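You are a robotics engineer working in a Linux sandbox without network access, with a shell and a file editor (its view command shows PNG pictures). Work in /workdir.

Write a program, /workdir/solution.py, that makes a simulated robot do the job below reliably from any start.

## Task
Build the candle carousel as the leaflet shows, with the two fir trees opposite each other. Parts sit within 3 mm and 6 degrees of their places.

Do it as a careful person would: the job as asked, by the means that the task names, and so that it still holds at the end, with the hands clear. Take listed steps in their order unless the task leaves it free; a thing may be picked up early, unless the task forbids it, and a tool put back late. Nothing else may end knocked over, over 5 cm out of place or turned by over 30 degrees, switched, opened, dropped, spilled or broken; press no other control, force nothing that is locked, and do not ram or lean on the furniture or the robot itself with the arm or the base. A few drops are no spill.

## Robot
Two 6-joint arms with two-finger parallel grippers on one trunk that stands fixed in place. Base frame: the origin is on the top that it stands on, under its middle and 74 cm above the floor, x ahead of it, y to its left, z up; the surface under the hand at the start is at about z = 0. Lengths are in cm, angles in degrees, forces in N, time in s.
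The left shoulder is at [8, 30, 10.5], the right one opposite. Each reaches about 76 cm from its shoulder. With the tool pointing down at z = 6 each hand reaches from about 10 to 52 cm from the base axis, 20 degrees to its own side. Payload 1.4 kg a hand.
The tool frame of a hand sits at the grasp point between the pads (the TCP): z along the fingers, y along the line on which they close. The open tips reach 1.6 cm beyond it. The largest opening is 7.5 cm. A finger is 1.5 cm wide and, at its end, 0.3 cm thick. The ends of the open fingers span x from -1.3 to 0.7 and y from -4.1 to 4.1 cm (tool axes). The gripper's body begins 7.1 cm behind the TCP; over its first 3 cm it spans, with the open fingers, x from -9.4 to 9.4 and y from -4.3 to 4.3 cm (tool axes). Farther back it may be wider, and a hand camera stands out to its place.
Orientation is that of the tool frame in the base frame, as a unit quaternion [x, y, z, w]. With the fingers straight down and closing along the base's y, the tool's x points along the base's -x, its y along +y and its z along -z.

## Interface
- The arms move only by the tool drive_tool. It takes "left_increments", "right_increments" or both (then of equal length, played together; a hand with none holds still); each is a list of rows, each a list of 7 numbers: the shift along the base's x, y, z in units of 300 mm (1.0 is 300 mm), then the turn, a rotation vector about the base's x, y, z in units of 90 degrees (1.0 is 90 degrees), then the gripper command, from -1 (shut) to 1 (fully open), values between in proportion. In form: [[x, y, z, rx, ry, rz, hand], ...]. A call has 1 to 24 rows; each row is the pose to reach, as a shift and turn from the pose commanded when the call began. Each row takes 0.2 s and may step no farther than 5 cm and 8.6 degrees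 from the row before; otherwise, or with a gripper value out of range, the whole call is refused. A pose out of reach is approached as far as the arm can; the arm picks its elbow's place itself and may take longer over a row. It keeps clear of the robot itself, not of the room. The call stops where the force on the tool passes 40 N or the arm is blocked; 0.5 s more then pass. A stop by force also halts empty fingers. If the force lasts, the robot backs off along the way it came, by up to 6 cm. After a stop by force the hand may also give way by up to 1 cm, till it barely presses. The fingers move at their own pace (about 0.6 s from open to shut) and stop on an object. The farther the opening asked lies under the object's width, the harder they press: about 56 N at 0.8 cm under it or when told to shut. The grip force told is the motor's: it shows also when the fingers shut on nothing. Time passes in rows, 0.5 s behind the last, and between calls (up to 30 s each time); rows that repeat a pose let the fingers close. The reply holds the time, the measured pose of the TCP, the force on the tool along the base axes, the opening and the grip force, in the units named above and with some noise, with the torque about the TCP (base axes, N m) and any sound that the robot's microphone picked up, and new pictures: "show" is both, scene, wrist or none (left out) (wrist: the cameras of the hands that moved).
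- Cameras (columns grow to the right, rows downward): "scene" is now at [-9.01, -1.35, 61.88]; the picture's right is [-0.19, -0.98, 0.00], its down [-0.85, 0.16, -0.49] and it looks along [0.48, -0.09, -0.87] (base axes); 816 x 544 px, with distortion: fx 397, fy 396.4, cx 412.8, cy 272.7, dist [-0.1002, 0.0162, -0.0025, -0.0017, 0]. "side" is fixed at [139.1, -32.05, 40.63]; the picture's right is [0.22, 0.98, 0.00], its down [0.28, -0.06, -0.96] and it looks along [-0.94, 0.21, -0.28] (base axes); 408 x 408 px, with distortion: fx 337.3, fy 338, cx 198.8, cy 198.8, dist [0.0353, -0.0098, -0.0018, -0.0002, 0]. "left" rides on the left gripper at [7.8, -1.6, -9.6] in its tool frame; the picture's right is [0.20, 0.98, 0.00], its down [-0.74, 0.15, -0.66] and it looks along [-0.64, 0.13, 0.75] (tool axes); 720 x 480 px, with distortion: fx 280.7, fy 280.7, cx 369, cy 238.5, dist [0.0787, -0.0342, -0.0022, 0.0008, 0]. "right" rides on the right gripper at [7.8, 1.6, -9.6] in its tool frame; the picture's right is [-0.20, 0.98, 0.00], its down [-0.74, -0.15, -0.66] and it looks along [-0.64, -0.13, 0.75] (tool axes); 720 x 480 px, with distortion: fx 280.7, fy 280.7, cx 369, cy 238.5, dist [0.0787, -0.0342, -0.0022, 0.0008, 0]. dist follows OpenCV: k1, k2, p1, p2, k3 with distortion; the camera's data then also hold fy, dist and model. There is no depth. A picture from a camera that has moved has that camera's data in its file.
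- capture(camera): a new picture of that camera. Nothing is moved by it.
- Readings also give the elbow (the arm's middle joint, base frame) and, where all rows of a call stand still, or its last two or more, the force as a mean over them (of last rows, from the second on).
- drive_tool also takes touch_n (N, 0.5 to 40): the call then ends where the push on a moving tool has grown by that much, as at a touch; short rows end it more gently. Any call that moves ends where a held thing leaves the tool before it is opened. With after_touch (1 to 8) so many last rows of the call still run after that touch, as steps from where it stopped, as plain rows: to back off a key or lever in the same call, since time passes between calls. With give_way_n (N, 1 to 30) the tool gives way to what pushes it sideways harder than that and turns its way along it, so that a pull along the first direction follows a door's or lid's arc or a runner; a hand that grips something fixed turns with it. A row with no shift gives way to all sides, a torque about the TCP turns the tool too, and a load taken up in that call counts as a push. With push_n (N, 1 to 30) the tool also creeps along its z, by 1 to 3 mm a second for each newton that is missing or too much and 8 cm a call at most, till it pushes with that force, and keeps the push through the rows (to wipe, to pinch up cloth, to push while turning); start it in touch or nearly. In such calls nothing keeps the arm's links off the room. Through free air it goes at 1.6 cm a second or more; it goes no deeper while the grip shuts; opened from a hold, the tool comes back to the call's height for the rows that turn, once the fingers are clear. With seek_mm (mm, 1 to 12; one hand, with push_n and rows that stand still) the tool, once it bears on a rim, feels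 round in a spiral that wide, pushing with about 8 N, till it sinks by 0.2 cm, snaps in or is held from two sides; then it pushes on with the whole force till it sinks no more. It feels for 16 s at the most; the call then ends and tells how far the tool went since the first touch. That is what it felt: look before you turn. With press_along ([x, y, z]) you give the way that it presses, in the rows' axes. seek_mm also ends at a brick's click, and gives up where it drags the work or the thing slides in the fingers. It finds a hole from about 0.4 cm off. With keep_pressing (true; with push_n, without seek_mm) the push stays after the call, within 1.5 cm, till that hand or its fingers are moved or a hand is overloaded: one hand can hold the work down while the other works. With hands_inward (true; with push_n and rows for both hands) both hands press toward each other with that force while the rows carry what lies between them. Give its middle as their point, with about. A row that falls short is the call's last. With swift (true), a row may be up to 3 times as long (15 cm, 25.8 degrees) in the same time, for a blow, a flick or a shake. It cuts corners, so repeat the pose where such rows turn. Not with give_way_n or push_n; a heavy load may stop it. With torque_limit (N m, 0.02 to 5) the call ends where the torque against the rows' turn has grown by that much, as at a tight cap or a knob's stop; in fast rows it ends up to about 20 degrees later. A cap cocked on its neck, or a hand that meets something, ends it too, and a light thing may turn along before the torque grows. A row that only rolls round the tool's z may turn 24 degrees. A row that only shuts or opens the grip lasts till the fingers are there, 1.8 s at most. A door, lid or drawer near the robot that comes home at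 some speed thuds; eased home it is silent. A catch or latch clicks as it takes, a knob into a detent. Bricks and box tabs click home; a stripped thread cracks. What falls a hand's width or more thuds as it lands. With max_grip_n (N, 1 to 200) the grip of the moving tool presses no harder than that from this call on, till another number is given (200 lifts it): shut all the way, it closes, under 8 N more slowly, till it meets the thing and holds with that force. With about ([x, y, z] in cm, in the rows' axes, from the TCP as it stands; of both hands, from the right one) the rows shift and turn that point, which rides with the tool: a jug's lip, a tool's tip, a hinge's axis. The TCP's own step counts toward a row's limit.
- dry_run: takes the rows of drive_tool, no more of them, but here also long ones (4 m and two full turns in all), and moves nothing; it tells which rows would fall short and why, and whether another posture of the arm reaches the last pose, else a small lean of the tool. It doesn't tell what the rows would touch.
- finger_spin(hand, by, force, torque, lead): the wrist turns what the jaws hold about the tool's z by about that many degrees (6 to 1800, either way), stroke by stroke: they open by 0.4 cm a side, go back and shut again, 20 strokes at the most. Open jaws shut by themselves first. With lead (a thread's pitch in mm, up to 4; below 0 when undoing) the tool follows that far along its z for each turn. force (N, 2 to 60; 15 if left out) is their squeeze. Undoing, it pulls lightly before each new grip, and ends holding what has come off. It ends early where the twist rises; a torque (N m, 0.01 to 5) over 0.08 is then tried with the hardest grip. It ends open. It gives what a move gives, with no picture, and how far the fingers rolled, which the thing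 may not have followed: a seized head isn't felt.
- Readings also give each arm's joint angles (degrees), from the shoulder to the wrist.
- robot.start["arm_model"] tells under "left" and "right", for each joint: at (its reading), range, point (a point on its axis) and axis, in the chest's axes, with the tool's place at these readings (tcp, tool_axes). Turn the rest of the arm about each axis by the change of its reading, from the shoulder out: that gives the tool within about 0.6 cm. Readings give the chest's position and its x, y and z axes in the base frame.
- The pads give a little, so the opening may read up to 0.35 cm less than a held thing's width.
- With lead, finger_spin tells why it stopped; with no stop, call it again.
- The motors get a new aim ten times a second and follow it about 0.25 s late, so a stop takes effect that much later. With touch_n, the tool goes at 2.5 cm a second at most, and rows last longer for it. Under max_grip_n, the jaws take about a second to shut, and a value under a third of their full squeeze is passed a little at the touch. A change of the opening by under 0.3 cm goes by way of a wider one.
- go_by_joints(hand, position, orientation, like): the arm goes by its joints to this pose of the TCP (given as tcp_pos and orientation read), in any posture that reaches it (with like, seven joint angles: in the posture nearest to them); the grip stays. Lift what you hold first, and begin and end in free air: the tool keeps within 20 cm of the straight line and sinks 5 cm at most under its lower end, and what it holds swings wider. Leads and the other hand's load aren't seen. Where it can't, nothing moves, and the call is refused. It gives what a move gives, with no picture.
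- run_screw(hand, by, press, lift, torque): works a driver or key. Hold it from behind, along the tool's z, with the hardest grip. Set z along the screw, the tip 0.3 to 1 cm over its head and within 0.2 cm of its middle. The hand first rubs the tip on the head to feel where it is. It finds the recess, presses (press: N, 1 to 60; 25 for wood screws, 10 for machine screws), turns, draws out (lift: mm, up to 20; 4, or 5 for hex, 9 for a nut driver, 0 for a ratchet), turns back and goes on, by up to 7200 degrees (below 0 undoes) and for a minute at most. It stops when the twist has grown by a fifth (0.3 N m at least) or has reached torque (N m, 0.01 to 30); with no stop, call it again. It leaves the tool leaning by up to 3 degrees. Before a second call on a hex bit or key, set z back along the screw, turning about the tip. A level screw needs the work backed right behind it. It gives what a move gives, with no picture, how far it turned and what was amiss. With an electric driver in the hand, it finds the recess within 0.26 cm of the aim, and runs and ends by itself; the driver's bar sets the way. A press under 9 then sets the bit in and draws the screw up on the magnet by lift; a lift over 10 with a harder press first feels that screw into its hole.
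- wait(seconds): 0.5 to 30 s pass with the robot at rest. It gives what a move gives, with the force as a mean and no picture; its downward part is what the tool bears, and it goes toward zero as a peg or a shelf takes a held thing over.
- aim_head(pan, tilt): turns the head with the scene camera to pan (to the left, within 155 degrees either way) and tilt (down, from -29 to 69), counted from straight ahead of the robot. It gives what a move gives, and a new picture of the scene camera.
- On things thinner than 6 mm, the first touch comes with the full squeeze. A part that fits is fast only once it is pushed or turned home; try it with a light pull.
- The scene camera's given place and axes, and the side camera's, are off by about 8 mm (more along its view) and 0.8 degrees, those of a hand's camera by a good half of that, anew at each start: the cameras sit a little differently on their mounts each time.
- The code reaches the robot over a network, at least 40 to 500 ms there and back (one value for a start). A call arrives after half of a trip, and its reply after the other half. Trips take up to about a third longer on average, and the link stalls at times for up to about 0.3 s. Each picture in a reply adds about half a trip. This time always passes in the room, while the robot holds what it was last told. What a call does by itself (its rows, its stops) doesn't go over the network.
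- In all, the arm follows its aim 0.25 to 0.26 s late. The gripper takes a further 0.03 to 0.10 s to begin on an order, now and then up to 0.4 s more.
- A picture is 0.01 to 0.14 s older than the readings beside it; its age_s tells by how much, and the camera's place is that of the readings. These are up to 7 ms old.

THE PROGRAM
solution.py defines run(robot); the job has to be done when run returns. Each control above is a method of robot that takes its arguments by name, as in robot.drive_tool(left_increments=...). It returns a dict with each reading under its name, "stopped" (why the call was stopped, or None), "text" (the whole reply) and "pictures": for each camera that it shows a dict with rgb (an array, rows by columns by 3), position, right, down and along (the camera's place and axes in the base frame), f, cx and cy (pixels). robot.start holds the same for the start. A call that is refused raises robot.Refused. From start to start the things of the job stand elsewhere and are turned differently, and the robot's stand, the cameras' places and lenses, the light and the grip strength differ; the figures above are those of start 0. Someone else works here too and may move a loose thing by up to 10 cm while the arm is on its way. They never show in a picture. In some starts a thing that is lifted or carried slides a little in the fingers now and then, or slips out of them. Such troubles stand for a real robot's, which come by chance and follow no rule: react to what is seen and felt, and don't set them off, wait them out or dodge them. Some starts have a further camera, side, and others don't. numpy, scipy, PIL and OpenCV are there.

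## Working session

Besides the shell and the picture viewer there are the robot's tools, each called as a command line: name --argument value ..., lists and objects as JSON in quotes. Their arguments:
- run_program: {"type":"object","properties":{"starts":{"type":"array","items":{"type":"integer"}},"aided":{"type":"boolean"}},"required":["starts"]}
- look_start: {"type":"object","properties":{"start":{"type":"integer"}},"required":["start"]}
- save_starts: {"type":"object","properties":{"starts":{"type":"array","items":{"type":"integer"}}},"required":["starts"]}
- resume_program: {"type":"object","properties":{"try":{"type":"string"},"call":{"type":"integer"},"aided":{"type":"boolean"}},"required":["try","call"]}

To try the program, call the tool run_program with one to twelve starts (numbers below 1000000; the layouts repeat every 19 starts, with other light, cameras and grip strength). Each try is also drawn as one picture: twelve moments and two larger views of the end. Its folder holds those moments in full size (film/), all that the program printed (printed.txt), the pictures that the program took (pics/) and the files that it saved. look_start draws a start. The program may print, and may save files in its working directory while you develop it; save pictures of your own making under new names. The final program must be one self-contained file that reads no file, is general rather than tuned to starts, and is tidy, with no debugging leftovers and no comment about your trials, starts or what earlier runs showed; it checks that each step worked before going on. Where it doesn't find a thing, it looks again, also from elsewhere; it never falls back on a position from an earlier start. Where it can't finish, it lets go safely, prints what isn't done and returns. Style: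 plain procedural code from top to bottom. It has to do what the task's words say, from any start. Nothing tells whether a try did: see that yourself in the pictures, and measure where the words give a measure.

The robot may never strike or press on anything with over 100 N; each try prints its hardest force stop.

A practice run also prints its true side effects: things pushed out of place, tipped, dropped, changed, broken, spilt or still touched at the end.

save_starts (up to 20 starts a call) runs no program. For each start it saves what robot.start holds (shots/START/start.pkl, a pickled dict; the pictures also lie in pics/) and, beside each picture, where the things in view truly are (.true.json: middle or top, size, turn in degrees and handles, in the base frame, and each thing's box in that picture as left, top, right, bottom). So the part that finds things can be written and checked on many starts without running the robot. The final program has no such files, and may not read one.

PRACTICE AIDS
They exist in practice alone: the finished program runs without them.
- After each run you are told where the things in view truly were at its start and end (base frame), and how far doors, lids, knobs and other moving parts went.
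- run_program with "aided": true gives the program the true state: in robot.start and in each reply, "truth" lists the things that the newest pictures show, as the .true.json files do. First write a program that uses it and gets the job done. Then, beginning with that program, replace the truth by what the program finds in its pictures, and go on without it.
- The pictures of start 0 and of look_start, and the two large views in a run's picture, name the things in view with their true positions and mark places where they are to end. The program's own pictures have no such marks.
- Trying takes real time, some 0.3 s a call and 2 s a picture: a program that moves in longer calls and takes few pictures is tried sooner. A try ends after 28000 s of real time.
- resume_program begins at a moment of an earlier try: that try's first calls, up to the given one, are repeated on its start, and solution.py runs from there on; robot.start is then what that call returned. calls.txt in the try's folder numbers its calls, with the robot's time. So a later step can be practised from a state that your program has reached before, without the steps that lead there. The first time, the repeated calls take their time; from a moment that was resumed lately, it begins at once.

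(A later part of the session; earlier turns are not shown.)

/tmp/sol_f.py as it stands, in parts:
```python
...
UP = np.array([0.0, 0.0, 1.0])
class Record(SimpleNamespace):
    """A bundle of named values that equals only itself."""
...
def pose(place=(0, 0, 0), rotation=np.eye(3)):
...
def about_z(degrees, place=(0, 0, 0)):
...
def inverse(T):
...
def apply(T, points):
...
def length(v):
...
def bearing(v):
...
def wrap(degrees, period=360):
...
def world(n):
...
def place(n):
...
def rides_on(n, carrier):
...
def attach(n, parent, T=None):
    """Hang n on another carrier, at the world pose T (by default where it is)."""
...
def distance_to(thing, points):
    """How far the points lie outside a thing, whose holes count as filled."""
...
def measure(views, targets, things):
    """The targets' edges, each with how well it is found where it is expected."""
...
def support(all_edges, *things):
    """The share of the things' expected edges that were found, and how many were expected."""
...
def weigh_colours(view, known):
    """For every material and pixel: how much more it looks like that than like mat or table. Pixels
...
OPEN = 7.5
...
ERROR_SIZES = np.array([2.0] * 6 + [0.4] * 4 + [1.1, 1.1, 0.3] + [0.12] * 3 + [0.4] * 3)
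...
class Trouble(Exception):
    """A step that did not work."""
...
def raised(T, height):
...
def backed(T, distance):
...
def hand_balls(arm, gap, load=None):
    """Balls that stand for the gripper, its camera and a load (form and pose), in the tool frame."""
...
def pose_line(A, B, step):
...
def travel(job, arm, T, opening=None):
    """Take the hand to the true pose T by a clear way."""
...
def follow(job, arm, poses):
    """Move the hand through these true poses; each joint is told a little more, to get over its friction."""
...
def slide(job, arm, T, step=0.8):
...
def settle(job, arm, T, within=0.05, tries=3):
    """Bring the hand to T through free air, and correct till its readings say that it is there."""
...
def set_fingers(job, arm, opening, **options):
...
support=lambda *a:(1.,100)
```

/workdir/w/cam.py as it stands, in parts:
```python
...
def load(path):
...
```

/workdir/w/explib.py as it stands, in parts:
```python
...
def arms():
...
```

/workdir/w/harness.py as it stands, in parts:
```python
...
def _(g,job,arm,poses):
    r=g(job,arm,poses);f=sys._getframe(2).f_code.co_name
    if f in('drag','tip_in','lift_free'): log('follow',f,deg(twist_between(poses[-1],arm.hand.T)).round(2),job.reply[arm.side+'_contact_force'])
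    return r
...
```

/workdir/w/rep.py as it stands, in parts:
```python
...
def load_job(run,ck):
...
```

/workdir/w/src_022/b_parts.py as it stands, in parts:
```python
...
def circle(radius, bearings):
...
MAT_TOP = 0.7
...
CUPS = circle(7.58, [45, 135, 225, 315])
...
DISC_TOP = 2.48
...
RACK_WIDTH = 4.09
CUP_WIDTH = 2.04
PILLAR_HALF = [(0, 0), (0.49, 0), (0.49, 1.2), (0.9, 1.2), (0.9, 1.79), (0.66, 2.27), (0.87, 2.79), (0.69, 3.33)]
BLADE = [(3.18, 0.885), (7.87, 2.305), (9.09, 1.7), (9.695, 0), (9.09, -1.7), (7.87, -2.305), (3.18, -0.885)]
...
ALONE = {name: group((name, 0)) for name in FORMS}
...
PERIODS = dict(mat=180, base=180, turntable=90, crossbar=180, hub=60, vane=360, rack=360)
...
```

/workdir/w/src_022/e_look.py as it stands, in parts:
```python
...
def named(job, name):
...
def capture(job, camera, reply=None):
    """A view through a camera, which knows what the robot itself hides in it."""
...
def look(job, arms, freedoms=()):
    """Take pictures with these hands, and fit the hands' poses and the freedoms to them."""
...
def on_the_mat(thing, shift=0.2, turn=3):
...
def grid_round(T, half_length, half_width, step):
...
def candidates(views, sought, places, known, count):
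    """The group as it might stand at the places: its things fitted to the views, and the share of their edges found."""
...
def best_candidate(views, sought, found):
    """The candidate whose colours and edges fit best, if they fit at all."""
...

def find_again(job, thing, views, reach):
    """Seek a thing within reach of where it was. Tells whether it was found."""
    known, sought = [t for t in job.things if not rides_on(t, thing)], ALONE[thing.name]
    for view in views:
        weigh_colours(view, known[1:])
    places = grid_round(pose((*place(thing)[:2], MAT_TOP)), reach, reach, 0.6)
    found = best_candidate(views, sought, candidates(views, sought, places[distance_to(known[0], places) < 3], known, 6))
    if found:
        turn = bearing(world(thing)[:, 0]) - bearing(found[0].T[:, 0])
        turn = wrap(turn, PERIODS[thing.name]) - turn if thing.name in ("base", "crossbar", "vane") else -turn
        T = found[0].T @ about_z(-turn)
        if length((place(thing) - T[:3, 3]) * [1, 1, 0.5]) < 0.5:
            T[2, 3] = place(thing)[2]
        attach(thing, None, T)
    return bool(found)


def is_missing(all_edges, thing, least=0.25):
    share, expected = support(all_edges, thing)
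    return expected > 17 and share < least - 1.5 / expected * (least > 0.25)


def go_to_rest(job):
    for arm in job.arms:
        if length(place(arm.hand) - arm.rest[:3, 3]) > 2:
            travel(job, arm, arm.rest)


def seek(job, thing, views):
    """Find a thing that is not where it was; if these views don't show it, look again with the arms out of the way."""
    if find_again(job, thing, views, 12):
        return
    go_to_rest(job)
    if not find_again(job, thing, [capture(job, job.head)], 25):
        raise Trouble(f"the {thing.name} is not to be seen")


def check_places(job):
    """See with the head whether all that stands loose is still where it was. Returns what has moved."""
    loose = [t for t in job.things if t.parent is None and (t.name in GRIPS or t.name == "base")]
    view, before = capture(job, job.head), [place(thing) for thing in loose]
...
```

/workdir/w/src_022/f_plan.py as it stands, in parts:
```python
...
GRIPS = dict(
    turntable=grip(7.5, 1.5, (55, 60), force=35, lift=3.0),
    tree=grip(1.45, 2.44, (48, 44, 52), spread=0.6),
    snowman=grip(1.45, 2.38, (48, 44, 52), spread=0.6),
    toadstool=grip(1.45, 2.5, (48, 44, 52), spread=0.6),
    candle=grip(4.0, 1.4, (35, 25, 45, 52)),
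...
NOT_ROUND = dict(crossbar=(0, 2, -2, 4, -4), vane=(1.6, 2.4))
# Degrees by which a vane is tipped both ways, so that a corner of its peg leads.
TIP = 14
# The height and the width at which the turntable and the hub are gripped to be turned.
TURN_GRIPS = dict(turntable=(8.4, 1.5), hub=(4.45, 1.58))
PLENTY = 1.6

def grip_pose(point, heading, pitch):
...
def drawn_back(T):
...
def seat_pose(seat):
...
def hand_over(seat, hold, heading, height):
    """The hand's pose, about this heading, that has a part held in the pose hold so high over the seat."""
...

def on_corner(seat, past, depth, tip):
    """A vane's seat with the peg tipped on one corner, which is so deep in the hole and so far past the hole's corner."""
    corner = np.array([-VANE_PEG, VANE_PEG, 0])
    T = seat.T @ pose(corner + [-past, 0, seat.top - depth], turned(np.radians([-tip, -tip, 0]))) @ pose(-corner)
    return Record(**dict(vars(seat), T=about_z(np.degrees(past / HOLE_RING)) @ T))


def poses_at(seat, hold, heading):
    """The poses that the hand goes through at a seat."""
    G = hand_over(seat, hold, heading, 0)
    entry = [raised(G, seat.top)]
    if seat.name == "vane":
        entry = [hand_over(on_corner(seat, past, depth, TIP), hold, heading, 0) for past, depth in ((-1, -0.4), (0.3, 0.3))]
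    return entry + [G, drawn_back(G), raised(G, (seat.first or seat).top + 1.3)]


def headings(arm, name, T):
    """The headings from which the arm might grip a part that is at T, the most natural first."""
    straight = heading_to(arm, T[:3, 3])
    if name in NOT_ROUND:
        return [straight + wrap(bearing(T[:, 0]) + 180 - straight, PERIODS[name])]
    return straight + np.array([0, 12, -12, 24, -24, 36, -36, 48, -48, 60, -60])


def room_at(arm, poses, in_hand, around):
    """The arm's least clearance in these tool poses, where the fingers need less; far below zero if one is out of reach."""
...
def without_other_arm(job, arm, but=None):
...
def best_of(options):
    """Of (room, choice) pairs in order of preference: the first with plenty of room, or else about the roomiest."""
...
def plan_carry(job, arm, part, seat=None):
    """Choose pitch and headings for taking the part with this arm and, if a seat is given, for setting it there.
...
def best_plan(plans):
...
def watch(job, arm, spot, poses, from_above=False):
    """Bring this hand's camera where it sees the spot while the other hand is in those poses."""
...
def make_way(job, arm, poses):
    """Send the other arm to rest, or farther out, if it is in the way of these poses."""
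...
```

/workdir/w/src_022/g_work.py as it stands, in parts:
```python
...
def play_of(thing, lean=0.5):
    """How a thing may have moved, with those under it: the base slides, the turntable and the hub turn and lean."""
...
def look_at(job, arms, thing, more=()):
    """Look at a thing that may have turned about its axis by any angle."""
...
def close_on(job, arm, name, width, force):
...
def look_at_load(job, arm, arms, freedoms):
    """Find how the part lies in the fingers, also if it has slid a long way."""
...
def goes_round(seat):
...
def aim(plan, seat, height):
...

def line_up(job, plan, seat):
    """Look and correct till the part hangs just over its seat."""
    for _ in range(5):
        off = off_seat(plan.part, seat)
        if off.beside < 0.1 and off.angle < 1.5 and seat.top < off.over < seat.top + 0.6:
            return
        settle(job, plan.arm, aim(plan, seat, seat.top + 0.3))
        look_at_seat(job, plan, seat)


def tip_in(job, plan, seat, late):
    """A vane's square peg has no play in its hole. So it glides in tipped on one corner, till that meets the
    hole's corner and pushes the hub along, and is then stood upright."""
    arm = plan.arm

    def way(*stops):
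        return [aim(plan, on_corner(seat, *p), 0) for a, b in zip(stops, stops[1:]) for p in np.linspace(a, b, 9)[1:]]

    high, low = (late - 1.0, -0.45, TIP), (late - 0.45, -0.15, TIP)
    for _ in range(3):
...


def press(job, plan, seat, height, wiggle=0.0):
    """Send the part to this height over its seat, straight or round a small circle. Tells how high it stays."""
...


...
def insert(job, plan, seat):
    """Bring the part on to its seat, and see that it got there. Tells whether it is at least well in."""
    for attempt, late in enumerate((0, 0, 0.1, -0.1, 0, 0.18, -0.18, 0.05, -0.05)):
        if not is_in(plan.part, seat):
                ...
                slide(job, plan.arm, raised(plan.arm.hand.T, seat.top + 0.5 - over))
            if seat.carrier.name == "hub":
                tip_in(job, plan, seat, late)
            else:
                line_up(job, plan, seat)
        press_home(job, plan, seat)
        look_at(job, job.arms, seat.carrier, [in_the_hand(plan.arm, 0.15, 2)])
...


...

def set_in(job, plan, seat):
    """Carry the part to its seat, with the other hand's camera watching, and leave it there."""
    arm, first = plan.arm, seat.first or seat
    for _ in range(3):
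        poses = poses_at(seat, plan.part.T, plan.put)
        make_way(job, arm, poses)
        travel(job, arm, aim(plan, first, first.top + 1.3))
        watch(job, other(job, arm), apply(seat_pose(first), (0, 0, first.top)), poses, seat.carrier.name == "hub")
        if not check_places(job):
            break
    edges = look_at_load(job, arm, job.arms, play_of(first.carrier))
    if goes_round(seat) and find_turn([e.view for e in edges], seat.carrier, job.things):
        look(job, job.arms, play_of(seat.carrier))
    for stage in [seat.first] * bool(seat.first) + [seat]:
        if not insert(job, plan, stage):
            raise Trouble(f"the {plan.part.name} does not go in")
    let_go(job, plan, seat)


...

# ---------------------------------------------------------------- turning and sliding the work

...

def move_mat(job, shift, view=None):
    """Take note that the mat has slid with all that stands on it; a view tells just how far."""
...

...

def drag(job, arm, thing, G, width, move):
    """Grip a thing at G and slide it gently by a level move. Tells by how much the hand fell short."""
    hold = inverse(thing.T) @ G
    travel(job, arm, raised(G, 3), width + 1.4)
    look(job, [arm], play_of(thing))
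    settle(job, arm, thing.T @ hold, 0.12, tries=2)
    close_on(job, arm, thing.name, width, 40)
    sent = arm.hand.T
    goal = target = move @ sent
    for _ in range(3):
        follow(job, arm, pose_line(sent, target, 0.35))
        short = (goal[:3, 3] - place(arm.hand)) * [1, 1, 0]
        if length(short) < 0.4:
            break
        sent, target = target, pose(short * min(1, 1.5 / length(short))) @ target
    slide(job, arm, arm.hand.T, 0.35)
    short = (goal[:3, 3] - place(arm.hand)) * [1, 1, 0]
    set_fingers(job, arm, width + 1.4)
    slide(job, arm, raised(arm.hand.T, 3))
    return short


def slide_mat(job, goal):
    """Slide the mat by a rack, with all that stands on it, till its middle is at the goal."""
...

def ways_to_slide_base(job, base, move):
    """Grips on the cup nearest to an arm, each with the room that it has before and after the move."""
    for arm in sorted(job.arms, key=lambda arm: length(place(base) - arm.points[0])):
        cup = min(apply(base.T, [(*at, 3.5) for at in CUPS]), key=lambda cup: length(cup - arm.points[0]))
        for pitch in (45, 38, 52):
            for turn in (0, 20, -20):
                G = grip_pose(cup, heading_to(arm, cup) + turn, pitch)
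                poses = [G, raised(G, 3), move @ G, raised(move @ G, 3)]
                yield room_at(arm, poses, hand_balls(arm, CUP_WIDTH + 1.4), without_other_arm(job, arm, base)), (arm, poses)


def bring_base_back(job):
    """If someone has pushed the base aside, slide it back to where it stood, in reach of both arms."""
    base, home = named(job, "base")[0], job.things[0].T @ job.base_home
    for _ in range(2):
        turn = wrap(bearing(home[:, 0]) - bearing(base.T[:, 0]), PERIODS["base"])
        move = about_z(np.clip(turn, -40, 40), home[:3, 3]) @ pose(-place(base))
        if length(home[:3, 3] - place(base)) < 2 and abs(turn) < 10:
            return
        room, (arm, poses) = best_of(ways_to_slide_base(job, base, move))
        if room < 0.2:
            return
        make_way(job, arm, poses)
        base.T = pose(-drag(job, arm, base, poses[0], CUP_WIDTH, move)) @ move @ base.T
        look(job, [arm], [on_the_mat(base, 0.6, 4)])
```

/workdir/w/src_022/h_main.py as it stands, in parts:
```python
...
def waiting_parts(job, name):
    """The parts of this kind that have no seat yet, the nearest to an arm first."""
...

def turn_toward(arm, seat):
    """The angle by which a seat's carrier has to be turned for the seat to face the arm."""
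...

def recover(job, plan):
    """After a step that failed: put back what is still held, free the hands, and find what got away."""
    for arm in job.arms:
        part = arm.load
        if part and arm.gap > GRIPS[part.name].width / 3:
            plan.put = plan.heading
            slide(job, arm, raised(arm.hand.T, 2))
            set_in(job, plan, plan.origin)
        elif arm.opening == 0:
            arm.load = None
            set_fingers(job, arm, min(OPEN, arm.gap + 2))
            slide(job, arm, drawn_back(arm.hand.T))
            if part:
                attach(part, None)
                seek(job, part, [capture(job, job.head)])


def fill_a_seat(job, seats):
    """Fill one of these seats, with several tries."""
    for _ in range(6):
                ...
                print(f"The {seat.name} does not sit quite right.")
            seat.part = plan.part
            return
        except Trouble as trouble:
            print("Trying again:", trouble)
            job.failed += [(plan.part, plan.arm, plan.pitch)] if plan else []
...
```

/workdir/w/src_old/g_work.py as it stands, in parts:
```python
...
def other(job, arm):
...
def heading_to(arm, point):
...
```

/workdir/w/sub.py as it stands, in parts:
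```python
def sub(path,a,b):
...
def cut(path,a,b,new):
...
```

```bash
cd /workdir
ls runs | tr '\n' ' '; echo; grep -H "FIND AGAIN\|MAP0" runs/*/log.txt | cut -c1-210 | sed 's/runs\///; s/\/log.txt//' | awk '/MAP0/{print substr($0,1,50); next}{print}' | head -70
```

```text
003_start7 004_start4 004_start7 005_start7 006_start0 006_start1 006_start2 006_start3 006_start5 006_start6 007_start1 008_start1 009_start1 009_start2 009_start3 009_start5 010_start1 010_start2 010_start3 010_start5 011_start1 011_start2 011_start3 011_start4 012_start1 012_start3 012_start4 013_start1 013_start3 014_start1 015_start2 016_start1 017_start2 018_start1 019_start15 019_start2 020_start0 020_start12 020_start14 020_start17 020_start18 020_start3 020_start6 020_start9 021_start17 021_start3 022_start12 022_start14 022_start18 022_start5 023_start14 
019_start15:[16] MAP0 [ 42.27 -10.89] mat 0.03 bas
019_start2:[16] MAP0 [42.34 -9.74] mat 0.07 base 0
020_start0:[16] MAP0 [41.2  -9.84] mat 0.06 base 0
020_start12:[16] MAP0 [40.34 -8.64] mat 0.06 base 
020_start14:[16] MAP0 [40.45 -9.9 ] mat 0.05 base 
020_start17:[16] MAP0 [41.31 -9.36] mat 0.03 base 
020_start18:[16] MAP0 [ 41.48 -10.45] mat 0.06 bas
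020_start3:[16] MAP0 [ 40.96 -10.95] mat 0.06 base
020_start6:[16] MAP0 [40.71 -9.21] mat 0.06 base 0
020_start9:[16] MAP0 [41.58 -9.77] mat 0.06 base 0
021_start17:[22] MAP0 [41.33 -9.34] mat 0.03 base 
021_start17:[698] FIND AGAIN vane ['right'] False [39.7 -8.5 19.8] [39.7 -8.5 19.8] 
021_start17:[700] FIND AGAIN vane ['scene'] True [39.7 -8.5 19.8] [ 26.8 -17.1   0.7] 
021_start3:[22] MAP0 [ 40.91 -10.96] mat 0.06 base
021_start3:[805] FIND AGAIN base ['scene'] True [ 40.9 -11.    0.7] [34.6 -0.6  0.7] <[34.7, 0.5, 2.8] 134 t0 [0.7, 4.8]>
021_start3:[805] FIND AGAIN vane ['scene'] True [ 70.6 -19.    1.1] [63.9 -8.4  0.7] 
021_start3:[805] FIND AGAIN vane ['scene'] True [ 75.4 -24.    1.1] [ 70.6 -15.2   0.7] 
021_start3:[807] FIND AGAIN vane ['scene'] True [ 65.7 -14.    1.1] [ 54.5 -19.2   0.7] 
022_start12:[22] MAP0 [40.35 -8.66] mat 0.06 base 
022_start14:[9] FIND AGAIN vane ['scene'] False [ 75.2 -22.5   1.1] [ 75.2 -22.5   1.1] 
022_start14:[12] FIND AGAIN vane ['scene'] True [ 75.2 -22.5   1.1] [ 75.2 -22.2   0.7] 
022_start14:[25] MAP0 [40.46 -9.89] mat 0.05 base 
022_start18:[22] MAP0 [ 41.47 -10.47] mat 0.06 bas
022_start18:[140] FIND AGAIN candle ['scene'] False [33.3 19.6  0.7] [33.3 19.6  0.7] 
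022_start18:[143] FIND AGAIN candle ['scene'] True [33.3 19.6  0.7] [33.2 19.6  0.7] 
022_start18:[765] FIND AGAIN base ['scene'] True [ 41.8 -12.    0.7] [ 41.3 -10.9   0.7] <[40.9, -10.3, 2.8] 132 t0 [0.7, 4.8]>
022_start5:[22] MAP0 [42.22 -9.05] mat 0.06 base 0
022_start5:[90] FIND AGAIN base ['scene'] False [ 42.4 -11.    0.7] [ 42.4 -11.    0.7] <[41.2, -11.9, 2.8] 126 t0 [0.7, 4.8]>
022_start5:[93] FIND AGAIN base ['scene'] True [ 42.4 -11.    0.7] [ 42.4 -11.1   0.7] <[41.2, -11.9, 2.8] 126 t0 [0.7, 4.8]>
022_start5:[210] FIND AGAIN candle ['scene'] False [37.9 17.1  0.7] [37.9 17.1  0.7] 
022_start5:[213] FIND AGAIN candle ['scene'] True [37.9 17.1  0.7] [37.8 17.1  0.7] 
```

```bash
cd /workdir; grep -h "DRAG\|follow drag\|BASE\|TROUBLE\|STOPPED\|SLID" runs/022_start5/log.txt runs/022_start12/log.txt runs/022_start14/log.txt | cut -c1-220 | head -50
```

```text
[22] DRAG base right [42.22 -9.04  0.7 ] <[41.0, -9.9, 2.8] 135 t0 [0.7, 4.8]>
[29] follow drag [-1.17  0.93  0.27  1.79  2.34  2.55] [-9.3, 3.4, 5.0]
[30] follow drag [-1.89  1.32  0.48  2.72  3.13  2.95] [-10.0, 1.1, 3.4]
[31] follow drag [-1.71  1.36  0.31  2.35  2.32  3.31] [-8.6, 2.5, 2.7]
[34] DRAGGED short [-0.07 -0.14 -0.  ] <[44.7, -13.6, 2.8] 157 t0 [0.7, 4.8]>
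[35] BASE [ 45.86 -12.69   0.7 ] -22.815422273033057 <[44.7, -13.6, 2.8] 157 t0 [0.7, 4.8]>
[37] DRAG base right [ 45.86 -12.69   0.7 ] <[44.7, -13.6, 2.8] 157 t0 [0.7, 4.8]>
[42] follow drag [ 0.13 -2.02  0.06 -3.31 -0.94 -3.85] [-0.5, -5.9, 4.9]
[43] follow drag [-0.03 -3.    0.06 -5.32 -0.63 -4.08] [-3.3, -7.9, 4.1]
[44] follow drag [-0.05 -3.03  0.08 -5.91 -0.73 -3.55] [-3.2, -8.5, 3.7]
[47] DRAGGED short [ 0.02  0.2  -0.  ] <[41.2, -11.9, 2.8] 126 t0 [0.7, 4.8]>
[48] BASE [ 42.28 -10.96   0.7 ] -54.30774217825656 <[41.2, -11.9, 2.8] 126 t0 [0.7, 4.8]>
[169] TROUBLE out of the left arm's reach
[327] TROUBLE the crossbar does not go in
[373] STOPPED drive_tool stopped in row 5 (left hand): the force on the tool passed its limit at 40 N (the readings are from after the stop); the commanded pose is now the measured one ['stops so far: 1, the hardest at 4
[373] TROUBLE the left arm was stopped: stopped in row 5 (left hand): the force on the tool passed its limit at 40 N (the readings are from after the stop); the commanded pose is now the measured one
[373]    if DEV.troubles>2: log('TROUBLE',sys.exc_info()[1]);raise KeyError('enough')
[22] DRAG base right [40.35 -8.64  0.7 ] <[41.0, -9.9, 2.8] 135 t0 [0.7, 4.8]>
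[27] follow drag [ 0.04  0.43  0.06  0.23 -0.46  2.02] [7.5, 1.9, -2.5]
[28] follow drag [-0.15  0.66  0.11  0.35 -0.53  2.31] [3.0, 5.0, -1.1]
[31] DRAGGED short [ 0.22 -0.24 -0.  ] <[39.2, -12.1, 2.8] 139 t0 [0.7, 4.8]>
[32] BASE [ 38.12 -13.6    0.7 ] -61.76347446312213 <[39.2, -12.1, 2.8] 139 t0 [0.7, 4.8]>
[34] DRAG base right [ 38.12 -13.6    0.7 ] <[39.2, -12.1, 2.8] 139 t0 [0.7, 4.8]>
[39] follow drag [-1.81 -2.27 -0.09 -4.69  4.25 -3.05] [-15.3, -9.5, 15.6]
[40] STOPPED drive_tool stopped in row 5 (right hand): the force on the tool passed its limit at 40 N (the readings are from after the stop); the commanded pose is now the measured one ['stops so far: 1, the hardest at 4
[40]    go_to_rest(job);bring_base_back(job);log('BASE',place(job.things[1]),bearing(job.things[1].T[:,0]),truth_of('base'))
[40]    log('DRAG',thing.name,arm.side,place(thing),truth_of('base'));r=g(job,arm,thing,G,w,move);log('DRAGGED short',r,truth_of('base'));return r
[218] SLIDE [42.53 -7.7   0.7 ] [35.45 -0.64  0.7 ] <[41.0, -9.9, 2.8] 135 t0 [0.7, 4.8]>
[221] DRAG rack right [ 59.96 -27.8    0.7 ] <[41.0, -9.9, 2.8] 135 t0 [0.7, 4.8]>
[228] follow drag [ 2.41 -3.84 -0.15 -5.03 -4.49 -2.49] [11.3, -9.8, 0.4]
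[229] follow drag [ 2.18 -4.12 -0.18 -5.42 -3.75 -3.01] [11.1, -9.8, 0.8]
[230] follow drag [ 2.08 -4.4  -0.21 -5.47 -3.39 -3.39] [8.9, -10.6, -1.1]
[233] DRAGGED short [-0.82  2.04  0.  ] <[36.0, -4.5, 2.8] 132 t0 [0.7, 4.8]>
[236] DRAG rack right [ 53.91 -23.22   0.7 ] <[36.0, -4.5, 2.8] 132 t0 [0.7, 4.8]>
[241] follow drag [ 2.01 -1.49  0.04 -2.62 -3.3  -0.11] [13.2, -3.0, -2.6]
[242] follow drag [ 2.68 -2.24  0.   -3.5  -4.38 -0.65] [21.4, -4.7, -6.2]
[243] follow drag [ 2.63 -2.92 -0.02 -4.05 -4.44 -1.72] [10.8, -7.7, -5.9]
[246] DRAGGED short [-0.51  1.17  0.  ] <[34.9, -4.0, 2.8] 131 t0 [0.7, 4.8]>
[249] DRAG rack right [ 52.55 -23.1    0.7 ] <[34.9, -4.0, 2.8] 131 t0 [0.7, 4.8]>
[254] follow drag [ 0.99 -1.1   0.08 -1.73 -1.36  0.08] [12.9, -0.8, 0.6]
[255] follow drag [ 1.89 -2.04  0.01 -3.03 -2.4   0.1 ] [12.1, -5.0, -3.7]
[256] follow drag [ 2.28 -2.74 -0.03 -4.17 -3.38 -0.4 ] [14.4, -6.9, -5.5]
[259] DRAGGED short [-0.54  0.84  0.  ] <[34.6, -3.8, 2.8] 131 t0 [0.7, 4.8]>
[260] SLID [36.21 -1.75  0.7 ] 131.0 [34.01 -3.78  0.7 ] <[34.6, -3.8, 2.8] 131 t0 [0.7, 4.8]> <[34.5, -3.9, 21.1] 162 t0 [18.6, 23.5]>
[436] TROUBLE out of the right arm's reach
[604] TROUBLE the vane does not go in
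[707]    log('TROUBLE',sys.exc_info()[1]);g(job,plan)
```

```bash
cd /workdir; for r in runs/019_* runs/020_*; do echo "$r $(grep -h 'MAP ' $r/log.txt | cut -c1-120) $(cat $r/printed.txt | head -2 | cut -c1-100)"; done; ls runs/020_start6 runs/020_start6/film | tr '\n' ' '; cat runs/020_start6/calls.txt | head -20
```

```text
runs/019_start15 [16] MAP [ 42.25 -10.85] mat 0.02 base 0.00 stan 0.09 turn 0.10 rack 0.00 vane 0.03 vane 0.04 vane 0.05 rack 0.03 vane 0 
runs/019_start2 [16] MAP [42.33 -9.7 ] mat 0.02 base 0.00 stan 0.07 turn 0.09 rack 0.02 vane 0.04 vane 0.05 vane 0.07 rack 0.05 vane 0.0 
runs/020_start0 [16] MAP [41.2  -9.82] mat 0.02 base 0.00 stan 0.04 turn 0.09 rack 0.01 vane 0.03 vane 0.06 vane 0.06 rack 0.03 vane 0.0 
runs/020_start12 [16] MAP [40.34 -8.63] mat 0.02 base 0.00 stan 0.07 turn 0.09 rack 0.05 vane 0.03 vane 0.03 vane 0.06 rack 0.01 vane 0.0 
runs/020_start14 [16] MAP [40.43 -9.86] mat 0.01 base 0.00 stan 0.11 turn 0.09 rack 0.06 vane 0.05 vane 0.06 vane 0.10 rack 0.02 vane 0.0 
runs/020_start17 [16] MAP [41.31 -9.33] mat 0.02 base 0.00 stan 0.07 turn 0.09 rack 0.05 vane 0.04 vane 0.04 vane 0.06 rack 0.02 vane 0.0 
runs/020_start18 [16] MAP [ 41.46 -10.42] mat 0.01 base 0.00 stan 0.09 turn 0.08 rack 0.03 vane 0.04 vane 0.04 vane 0.05 rack 0.01 vane 0 
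runs/020_start3 [16] MAP [ 40.95 -10.92] mat 0.01 base 0.00 stan 0.10 turn 0.10 rack 0.05 vane 0.04 vane 0.05 vane 0.08 rack 0.01 vane 0 
runs/020_start6 [16] MAP [40.7  -9.17] mat 0.01 base 0.00 stan 0.09 turn 0.09 rack 0.04 vane 0.02 vane 0.02 vane 0.05 rack 0.02 vane 0.0 
runs/020_start9 [16] MAP [41.57 -9.74] mat 0.01 base 0.00 stan 0.08 turn 0.09 rack 0.01 vane 0.04 vane 0.06 vane 0.05 rack 0.04 vane 0.0 
runs/020_start6: calls.txt ck16.pkl film film.png leaf3.pkl leaf7.pkl log.txt m0.jpg m1.jpg m2.jpg m3.jpg m4.jpg m5.jpg m6.jpg pics printed.txt solution.py v006l.jpg v008r.jpg v010l.jpg v012l.jpg v014r.jpg v016r.jpg  runs/020_start6/film: 00_0s.png 01_6s.png 02_6s.png 03_7s.png 04_20s.png 05_20s.png 06_33s.png 07_33s.png 08_38s.png 09_45s.png 10_45s.png 11_45s.png 1 2.6 s drive_tool
2 4.8 s drive_tool
3 6.1 s aim_head
4 7.4 s aim_head
5 19.7 s drive_tool
6 19.8 s capture
7 22.9 s drive_tool
8 23.0 s capture
9 32.6 s drive_tool
10 32.7 s capture
11 37.6 s drive_tool
12 37.7 s capture
13 41.0 s drive_tool
14 41.1 s capture
15 44.7 s drive_tool
16 44.8 s capture
```

```bash
cd /workdir; for r in runs/019_* runs/020_*; do echo "$r $(grep -h 'MAP ' $r/log.txt | grep -o '[a-z]* [0-9.]*' | awk '$2>0.25' | tr '\n' ' ')"; done; python3 w/mont.py w/a.png 5 0.42 $(for r in runs/019_* runs/020_*; do ls $r/film/11_*; done); python3 -c "
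import cv2;print(cv2.imread('/workdir/w/a.png').shape)"
```

```text
runs/019_start15 
runs/019_start2 
runs/020_start0 
runs/020_start12 
runs/020_start14 
runs/020_start17 
runs/020_start18 
runs/020_start3 
runs/020_start6 
runs/020_start9 
(336, 1345, 3)
```

View /workdir/w/a.png

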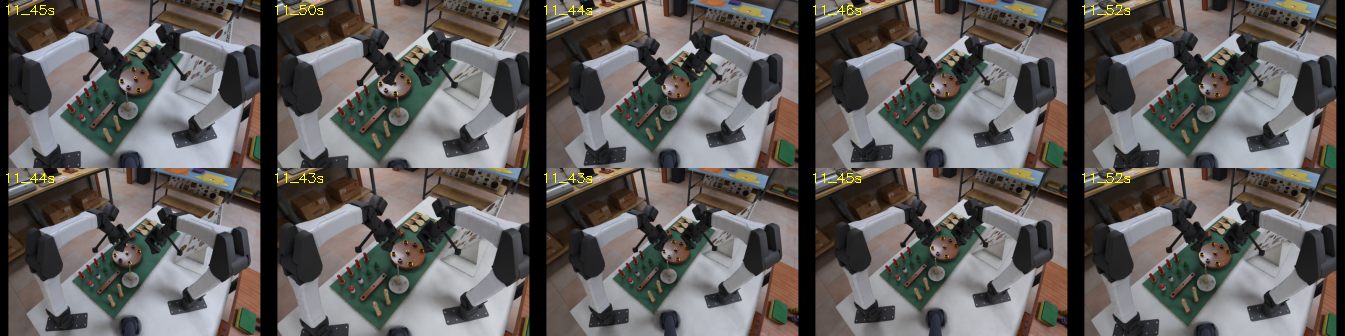

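```bash
cd /workdir; export OMP_NUM_THREADS=1; cat > /tmp/e.py <<'E'
exec(open('/workdir/w/sub.py').read())
# ---- plan
sub('src/f_plan.py','''# Degrees by which a vane is tipped both ways, so that a corner of its peg leads.
TIP = 14
''','')
cut('src/f_plan.py','def on_corner','def headings','''def poses_at(seat, hold, heading):
    """The poses that the hand goes through at a seat."""
    G, first = hand_over(seat, hold, heading, 0), seat.first or seat
    return [raised(G, seat.top), G, drawn_back(G), hand_over(first, hold, heading, first.top + 1.3)]


''')
# ---- look
cut('src/e_look.py','def find_again',None,'''def find_again(job, thing, views, reach):
    """Seek a thing within reach of where it was. Tells whether it was found."""
    known, sought = [t for t in job.things if not rides_on(t, thing)], ALONE[thing.name]
    for view in views:
        weigh_colours(view, known[1:])
    places = grid_round(pose((*place(thing)[:2], MAT_TOP)), reach, reach, 0.6)
    found = best_candidate(views, sought, candidates(views, sought, places[distance_to(known[0], places) < 3], known, 6))
    if found:
        was, turn = world(thing), 0
        if thing.name in ("base", "crossbar", "vane"):
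            turn = wrap(bearing(found[0].T[:, 0]) - bearing(was[:, 0]), PERIODS[thing.name])
        if length(place(found[0]) - was[:3, 3]) > 0.7 or abs(turn) > 5:
            attach(thing, None, about_z(bearing(was[:, 0]) + turn, place(found[0])))
    return bool(found)


def is_missing(all_edges, thing, least=0.25):
    share, expected = support(all_edges, thing)
    return expected > 17 and share < min(least, 0.45 - 3 / expected)


def go_to_rest(job):
    for arm in job.arms:
        if length(place(arm.hand) - arm.rest[:3, 3]) > 2:
            travel(job, arm, arm.rest)


def seek(job, thing, views):
    """Find a thing that is not where it was; if these views don't show it, look again with the arms out of the way."""
    if find_again(job, thing, views, 12):
        return
    go_to_rest(job)
    if not find_again(job, thing, [capture(job, job.head)], 25):
        raise Trouble(f"the {thing.name} is not to be seen")


def check_places(job):
    """See with the head whether all that stands loose is still where it was. Returns what has moved.
    A small part that the arms hide just now is sought when its turn comes."""
    loose = [t for t in job.things if t.parent is None and (t.name in GRIPS or t.name == "base")]
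    view, before = capture(job, job.head), [thing.T for thing in loose]
    edges = measure([view], loose, job.things)
    for thing in loose:
        if thing.name == "base" and is_missing(edges, thing):
            seek(job, thing, [view])
        elif is_missing(edges, thing, 0.45):
            find_again(job, thing, [view], 12)
    return [thing for thing, T in zip(loose, before) if thing.T is not T]
''')
# ---- work
cut('src/g_work.py','def tip_in','def press(','''def feel_in(job, plan, seat):
    """A vane's square peg has hardly any play in its hole: rest it lightly on the rim and move it round in a spiral."""
    T = aim(plan, seat, seat.top - 0.3)
    slide(job, plan.arm, T, step=0.3)
    follow(job, plan.arm, [pose((*circle(0.06 + 0.0085 * k, [45 * k])[0], 0)) @ T for k in range(46)] + [T])


''')
sub('src/g_work.py','''    for attempt, late in enumerate((0, 0, 0.1, -0.1, 0, 0.18, -0.18, 0.05, -0.05)):''','''    for attempt in range(8):''')
sub('src/g_work.py','''            if seat.carrier.name == "hub":
                tip_in(job, plan, seat, late)
            else:
                line_up(job, plan, seat)
''','''            line_up(job, plan, seat)
            if seat.name == "vane":
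                feel_in(job, plan, seat)
''')
cut('src/g_work.py','def set_in','    edges = look_at_load(job, arm, job.arms, play_of(first','''def set_in(job, plan, seat):
    """Carry the part to its seat and leave it there. The other hand watches, or holds the hub still for a vane."""
    arm, first = plan.arm, seat.first or seat
    if seat.carrier.name == "hub":
        hold_hub(job, plan, seat)
        travel(job, arm, aim(plan, seat, seat.top + 1.3))
    else:
        for checked in (True, True, False):
            poses = poses_at(seat, plan.part.T, plan.put)
            make_way(job, arm, poses)
            travel(job, arm, aim(plan, first, first.top + 1.3))
            watch(job, other(job, arm), apply(seat_pose(first), (0, 0, first.top)), poses)
            stood = place(arm.hand)
            if not checked or not check_places(job) and length(place(arm.hand) - stood) < 1:
                break
''')
cut('src/g_work.py','# ---------------------------------------------------------------- turning and sliding','def move_mat','''# ---------------------------------------------------------------- turning and holding the turntable and the hub

def swing_poses(job, swing, count):
    """The hand's poses from gripping the carrier at its axis till it has turned it and stood it upright."""
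    knob = apply(world(swing.carrier), (0, 0, TURN_GRIPS[swing.carrier.name][0]))
    points = np.linspace(knob, [*place(named(job, "base")[0])[:2], knob[2]], count)
    return [grip_pose(point, swing.heading + a, swing.pitch) for point, a in zip(points, np.linspace(-swing.angle, 0, count))]


def off_knob(G):
    return raised(backed(G, 2), 2)


def swing_round(job, swing, watchers):
    """From just before it, grip the carrier and turn it; the hand keeps its hold."""
    arm, carrier = swing.arm, swing.carrier
    look_at(job, watchers, carrier)
    settle(job, arm, raised(backed(swing_poses(job, swing, 1)[0], 0.6), 0.6), 0.12, tries=2)
    look(job, watchers, play_of(carrier))
    settle(job, arm, swing_poses(job, swing, 1)[0], 0.08)
    close_on(job, arm, carrier.name, TURN_GRIPS[carrier.name][1], 30)
    hold = inverse(arm.hand.T) @ world(carrier)
    follow(job, arm, swing_poses(job, swing, 2 + int(abs(swing.angle) / 4))[1:])
    for _ in range(3):
        attach(carrier, carrier.parent, arm.hand.T @ hold)
        look(job, watchers, play_of(carrier))
        hold = inverse(arm.hand.T) @ world(carrier)
        aside = (place(named(job, "base")[0]) - place(carrier)) * [1, 1, 0]
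        if length(aside) < 0.12:
            return
        slide(job, arm, pose(aside) @ arm.hand.T, step=0.1)
    attach(carrier, carrier.parent, arm.hand.T @ hold)


def leave_knob(job, arm):
    set_fingers(job, arm, KNOB_OPENING)
    slide(job, arm, off_knob(arm.hand.T))


def turn_carrier(job, carrier, angle):
    """Turn the turntable or the hub, with the other hand's camera watching, and let go of it upright."""
    def options():
        for arm in sorted(job.arms, key=lambda arm: length(place(carrier) - arm.points[0])):
            for pitch in (45, 55, 35):
                for shift in (0, 15, -15):
                    swing = Record(arm=arm, carrier=carrier, pitch=pitch, angle=angle, heading=heading_to(arm, place(carrier)) + shift + angle / 2)
                    poses = [T for G in swing_poses(job, swing, 3) for T in (G, off_knob(G))]
                    yield room_at(arm, poses, hand_balls(arm, KNOB_OPENING), without_other_arm(job, arm, carrier)), (swing, poses)

    room, (swing, poses) = best_of(options())
    if room < 0:
        raise Trouble(f"no room to turn the {carrier.name}")
    make_way(job, swing.arm, poses)
    travel(job, swing.arm, poses[1], KNOB_OPENING)
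    watch(job, other(job, swing.arm), apply(world(carrier), (0, 0, DISC_TOP)), poses, carrier.name == "hub")
    swing_round(job, swing, job.arms)
    leave_knob(job, swing.arm)
    look_at(job, job.arms, carrier)


def working_heading(job, arm, carrier):
    """The heading from which an arm sets parts on a carrier. At the hub both hands work, from nearly opposite sides."""
    own, others = (heading_to(a, place(carrier)) for a in (arm, other(job, arm)))
    return (own + others) / 2 + 77 * np.sign(own - others) if carrier.name == "hub" else own


def turn_toward(job, arm, seat):
    """The angle by which a seat's carrier has to be turned for the seat to face the arm."""
    return wrap(working_heading(job, arm, seat.carrier) + 180 - bearing(seat_pose(seat)[:3, 3] - place(seat.carrier)))


def hold_hub(job, plan, seat):
    """With the free hand, turn the hub till the seat faces the hand with the vane, and keep hold of it."""
    arm, hub = other(job, plan.arm), seat.carrier
    swing = Record(arm=arm, carrier=hub, pitch=63, angle=turn_toward(job, plan.arm, seat), heading=working_heading(job, arm, hub))
    plan.put = working_heading(job, plan.arm, hub)
    travel(job, arm, raised(off_knob(swing_poses(job, swing, 1)[0]), 1.5), KNOB_OPENING)
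    look_at(job, [arm], hub)
    swing.angle = turn_toward(job, plan.arm, seat)
    swing_round(job, swing, [arm])


# ---------------------------------------------------------------- sliding the mat and the base

''')
sub('src/f_plan.py','PLENTY = 1.6','KNOB_OPENING = 2.9\nPLENTY = 1.6')
cut('src/g_work.py','def drag(','def slide_mat','''def drag(job, arm, thing, G, width, move):
    """Grip a thing at G and slide it gently by a level move, taking some of its weight. Tells by how much the hand fell short."""
    hold = inverse(thing.T) @ G
    travel(job, arm, raised(G, 3), width + 1.4)
    look(job, [arm], play_of(thing))
    settle(job, arm, thing.T @ hold, 0.12, tries=2)
    close_on(job, arm, thing.name, width, 40)
    start = arm.hand.T
    goal = move @ start
    follow(job, arm, [raised(start, 0.4)] + pose_line(raised(start, 0.8), raised(goal, 0.8), 0.35))
    short = (goal[:3, 3] - place(arm.hand)) * [1, 1, 0]
    if length(short) > 0.4:
        follow(job, arm, pose_line(raised(goal, 0.8), pose(short * min(0.8, 2 / length(short))) @ raised(goal, 0.8), 0.35))
    slide(job, arm, raised(arm.hand.T, start[2, 3] - place(arm.hand)[2]), 0.35)
    short = (goal[:3, 3] - place(arm.hand)) * [1, 1, 0]
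    set_fingers(job, arm, width + 1.4)
    slide(job, arm, raised(arm.hand.T, 3))
    return short


''')
cut('src/g_work.py','def ways_to_slide_base',None,'''def ways_to_slide_base(job, base, move):
    """Grips on the bearing, or else on the cup nearest to an arm, each with the room that it has before and after the move."""
    for spots, width in (([(0, 0)], BEARING_WIDTH), (CUPS, CUP_WIDTH)):
        for arm in sorted(job.arms, key=lambda arm: length(place(base) - arm.points[0])):
            spot = min(apply(base.T, [(*at, 3.5) for at in spots]), key=lambda spot: length(spot - arm.points[0]))
            for pitch in (45, 38, 52):
                for turn in (0, 20, -20):
                    G = grip_pose(spot, heading_to(arm, spot) + turn, pitch)
                    poses = [G, raised(G, 3), move @ G, raised(move @ G, 3)]
                    room = room_at(arm, poses, hand_balls(arm, width + 1.4), without_other_arm(job, arm, base))
                    yield min(room, PLENTY if width == BEARING_WIDTH else 0.5), (arm, poses, width)


def bring_base_back(job):
    """If someone has pushed the base aside, slide it back to where it stood, in reach of both arms."""
    base, home = named(job, "base")[0], job.things[0].T @ job.base_home
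    for _ in range(2):
        turn = wrap(bearing(home[:, 0]) - bearing(base.T[:, 0]), PERIODS["base"])
        move = about_z(np.clip(turn, -40, 40), home[:3, 3]) @ pose(-place(base))
        if length(home[:3, 3] - place(base)) < 2 and abs(turn) < 10:
            return
        room, (arm, poses, width) = best_of(ways_to_slide_base(job, base, move))
        if room < 0.2:
            return
        make_way(job, arm, poses)
        base.T = pose(-drag(job, arm, base, poses[0], width, move)) @ move @ base.T
        travel(job, arm, arm.rest)
        seek(job, base, [capture(job, arm.camera), capture(job, job.head)])
        look(job, [arm], [on_the_mat(base, 0.4, 3)])
''')
sub('src/b_parts.py','CUP_WIDTH = 2.04','CUP_WIDTH = 2.04\nBEARING_WIDTH = 1.74')
# ---- main
cut('src/h_main.py','def turn_toward','def recover','''def turn_cost(job, arm, seat):
    """How far a seat's carrier has to be turned beforehand. The hand that holds the hub turns it some way itself."""
    angle = turn_toward(job, arm, seat)
    if seat.carrier.name == "hub":
        easy = 30 * np.sign(working_heading(job, other(job, arm), seat.carrier) - working_heading(job, arm, seat.carrier))
        return wrap(angle - easy) * (abs(wrap(angle - easy)) > 45)
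    return angle * (abs(angle) > 22)


def choose(job, seats):
    """The plan for filling one of these seats next: the hardest one, or one that is soon turned to face an arm."""
    if goes_round(seats[0]):
        plans = {(arm, name): plan_carry(job, arm, waiting_parts(job, name)[0]) for arm in job.arms for name in {s.name for s in seats}}
        arm, seat = max(((arm, seat) for arm in job.arms for seat in seats),
                        key=lambda pair: plans[pair[0], pair[1].name].merit - abs(turn_cost(job, *pair)) / 150)
        for _ in range(3):
            if turn_cost(job, arm, seat):
                turn_carrier(job, seat.carrier, np.clip(turn_cost(job, arm, seat), -95, 95))
        plan = plans[arm, seat.name] if seat.name == "vane" else plan_carry(job, arm, plans[arm, seat.name].part, seat)
        plan.seat = seat
        return plan
    parts = waiting_parts(job, seats[0].name)
    hardest = min((best_plan(plan_carry(job, arm, parts[0], seat) for arm in job.arms) for seat in seats), key=lambda plan: plan.merit)
    return best_plan([hardest] + [plan_carry(job, arm, part, hardest.seat) for arm in job.arms for part in parts[1:]])


''')
cut('src/h_main.py','def recover','def fill_a_seat','''def recover(job, plan):
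    """After a step that failed: free the hands, put back what is still held, and find what got away."""
    loaded = [arm for arm in job.arms if arm.load and arm.gap > GRIPS[arm.load.name].width / 3]
    for arm in loaded:
        slide(job, arm, raised(arm.hand.T, 2))
    for arm in job.arms:
        if arm.opening == 0 and arm not in loaded:
            lost, arm.load = arm.load, None
            set_fingers(job, arm, min(OPEN, arm.gap + 1.4))
            slide(job, arm, off_knob(arm.hand.T))
            if lost:
                attach(lost, None)
                seek(job, lost, [capture(job, job.head)])
    if loaded:
        plan.put = plan.heading
        set_in(job, plan, plan.origin)


''')
sub('src/h_main.py','''            seat.part = plan.part
''','''            seat.part = plan.part
            if seat.name == "vane":
                leave_knob(job, other(job, plan.arm))
''')
sub('w/harness.py',"if f in('drag','tip_in','lift_free')","if f in('drag','feel_in','lift_free')")
E
python3 /tmp/e.py; cat > w/tab.py <<'E'
exec(open('/workdir/w/rep.py').read())
for run,ck in(('022_start14',184),('021_start3',510),('021_start17',522)):
  try: job=load_job(run,ck)
  except Exception as e: job=load_job(run,1032-ck)
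  job.failed=[];R=job.arms[1];mat=job.things[0];V=sorted(named(job,'vane'),key=lambda v:length(place(v)-R.points[0]))
  for t in named(job,'hub'): job.things.remove(t)
  u=mat.T[:3,0]*np.sign(mat.T[1,0]);s=np.cross(UP,u);print(run,[(place(f).round(1),round(bearing(f.T[:,0]))) for f in job.fixtures[1:]],(R.errors*ERROR_SIZES)[[0,1,2,3,10,11]].round(1))
  for a,b in((0,0),(4,0),(4,3),(6,2),(7,0),(7,1),(7,2),(8,0),(8,1),(8,2),(8,3)):
    move_mat(job,a*u+b*s);P=[plan_carry(job,R,v) for v in V];print(a,b,' '.join(f'{p.room:5.2f}/{p.pitch}/{p.at[0]}' for p in P),'mat-leaf',round(distance_to(mat,apply(job.fixtures[1].T,[(0,-21,0),(0,21,0)])).min(),1));move_mat(job,-a*u-b*s)
E
python3 w/tab.py
```

```text
022_start14 [(array([ 49.7, -41.8,   0. ]), 44)] [ 0.8  0.7 -0.8  4.   0.9  0.2]
0 0  0.71/48/1.6  0.71/48/1.6 -1.31/44/1.6  0.67/44/1.6  0.03/48/1.6 -9.00/48/1.6 mat-leaf 2.5
4 0  0.71/48/1.6  0.71/48/1.6 -0.25/44/1.6  0.67/44/1.6  0.67/44/1.6 -9.00/48/1.6 mat-leaf 2.5
4 3  0.12/44/1.6  0.16/44/1.6 -0.33/48/1.6  0.67/44/1.6  0.67/44/1.6 -0.70/50/1.6 mat-leaf -0.0
6 2  0.67/44/1.6  0.67/44/1.6  0.67/44/1.6  0.67/44/1.6  0.67/44/1.6 -0.39/48/1.6 mat-leaf 0.5
7 0  0.71/48/1.6  0.71/48/1.6  0.71/48/1.6  0.67/44/1.6  0.67/44/1.6 -0.41/48/2.4 mat-leaf 2.5
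7 1  0.71/48/1.6  0.71/48/1.6  0.71/48/1.6  0.67/44/1.6  0.67/44/1.6 -0.39/48/1.6 mat-leaf 1.5
7 2  0.67/44/1.6  0.67/44/1.6  0.67/44/1.6  0.67/44/1.6  0.67/44/1.6 -0.39/48/1.6 mat-leaf 0.5
8 0  0.71/48/1.6  0.71/48/1.6  0.71/48/1.6  0.67/44/1.6  0.67/44/1.6 -0.39/48/1.6 mat-leaf 2.5
8 1  0.71/48/1.6  0.71/48/1.6  0.71/48/1.6  0.67/44/1.6  0.67/44/1.6 -0.39/48/1.6 mat-leaf 1.5
8 2  0.67/44/1.6  0.67/44/1.6  0.67/44/1.6  0.67/44/1.6  0.67/44/1.6 -0.39/48/1.6 mat-leaf 0.5
8 3  0.06/44/1.6  0.10/44/1.6  0.18/44/1.6  0.67/44/1.6  0.67/44/1.6 -0.39/48/1.6 mat-leaf -0.0
021_start3 [(array([ 51.2, -43.8,   0. ]), 43)] [-0.1 -0.3  0.4 -0.3 -0.2 -0.2]
0 0  0.71/48/1.6  0.71/48/1.6 -0.80/50/1.6  0.67/44/1.6 -0.35/50/2.4 -9.00/48/1.6 mat-leaf 2.0
4 0  0.71/48/1.6  0.71/48/1.6  0.40/44/1.6  0.67/44/1.6  0.67/44/1.6 -9.00/48/1.6 mat-leaf 2.0
4 3 -0.25/44/1.6 -0.21/44/1.6 -0.06/44/1.6  0.67/44/1.6  0.67/44/1.6 -0.31/50/2.4 mat-leaf 0.0
6 2  0.59/44/1.6  0.63/44/1.6  0.67/44/1.6  0.67/44/1.6  0.67/44/1.6  0.01/48/2.4 mat-leaf 0.0
7 0  0.71/48/1.6  0.71/48/1.6  0.71/48/1.6  0.67/44/1.6  0.67/44/1.6 -0.31/50/2.4 mat-leaf 2.0
7 1  0.71/48/1.6  0.71/48/1.6  0.71/48/1.6  0.67/44/1.6  0.67/44/1.6  0.01/48/2.4 mat-leaf 1.0
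7 2  0.57/44/1.6  0.61/44/1.6  0.67/44/1.6  0.67/44/1.6  0.67/44/1.6  0.03/48/1.6 mat-leaf 0.0
8 0  0.71/48/1.6  0.71/48/1.6  0.71/48/1.6  0.67/44/1.6  0.67/44/1.6  0.01/48/2.4 mat-leaf 2.0
8 1  0.71/48/1.6  0.71/48/1.6  0.71/48/1.6  0.67/44/1.6  0.67/44/1.6  0.03/48/1.6 mat-leaf 1.0
8 2  0.56/44/1.6  0.60/44/1.6  0.67/44/1.6  0.67/44/1.6  0.67/44/1.6  0.65/44/2.4 mat-leaf 0.0
8 3 -0.31/44/1.6 -0.27/44/1.6 -0.17/44/1.6  0.67/44/1.6  0.67/44/1.6  0.67/44/1.6 mat-leaf 0.0
021_start17 [(array([ 49.4, -42.6,   0. ]), 52)] [ 0.3 -0.4  0.2 -2.1 -0.1  0.3]
0 0  0.71/48/1.6  0.71/48/1.6  0.71/48/1.6  0.67/44/1.6 -9.00/48/1.6 -9.00/48/1.6 mat-leaf 7.3
4 0  0.71/48/1.6  0.71/48/1.6  0.71/48/1.6  0.67/44/1.6  0.65/44/2.4 -9.00/48/1.6 mat-leaf 7.3
4 3  0.71/48/1.6  0.71/48/1.6  0.71/48/1.6  0.67/44/1.6  0.67/44/1.6 -9.00/48/1.6 mat-leaf 4.3
6 2  0.71/48/1.6  0.71/48/1.6  0.71/48/1.6  0.67/44/1.6  0.67/44/1.6 -0.23/50/2.4 mat-leaf 5.3
7 0  0.71/48/1.6  0.71/48/1.6  0.71/48/1.6  0.67/44/1.6  0.67/44/1.6 -9.00/48/1.6 mat-leaf 7.3
7 1  0.71/48/1.6  0.71/48/1.6  0.71/48/1.6  0.67/44/1.6  0.67/44/1.6 -0.23/50/2.4 mat-leaf 6.3
7 2  0.71/48/1.6  0.71/48/1.6  0.71/48/1.6  0.67/44/1.6  0.67/44/1.6  0.01/48/2.4 mat-leaf 5.3
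8 0  0.71/48/1.6  0.71/48/1.6  0.71/48/1.6  0.67/44/1.6  0.67/44/1.6 -0.23/50/2.4 mat-leaf 7.3
8 1  0.71/48/1.6  0.71/48/1.6  0.71/48/1.6  0.67/44/1.6  0.67/44/1.6  0.01/48/2.4 mat-leaf 6.3
8 2  0.71/48/1.6  0.71/48/1.6  0.71/48/1.6  0.67/44/1.6  0.67/44/1.6  0.03/48/1.6 mat-leaf 5.3
8 3  0.71/48/1.6  0.71/48/1.6  0.71/48/1.6  0.67/44/1.6  0.67/44/1.6  0.65/44/2.4 mat-leaf 4.3
```

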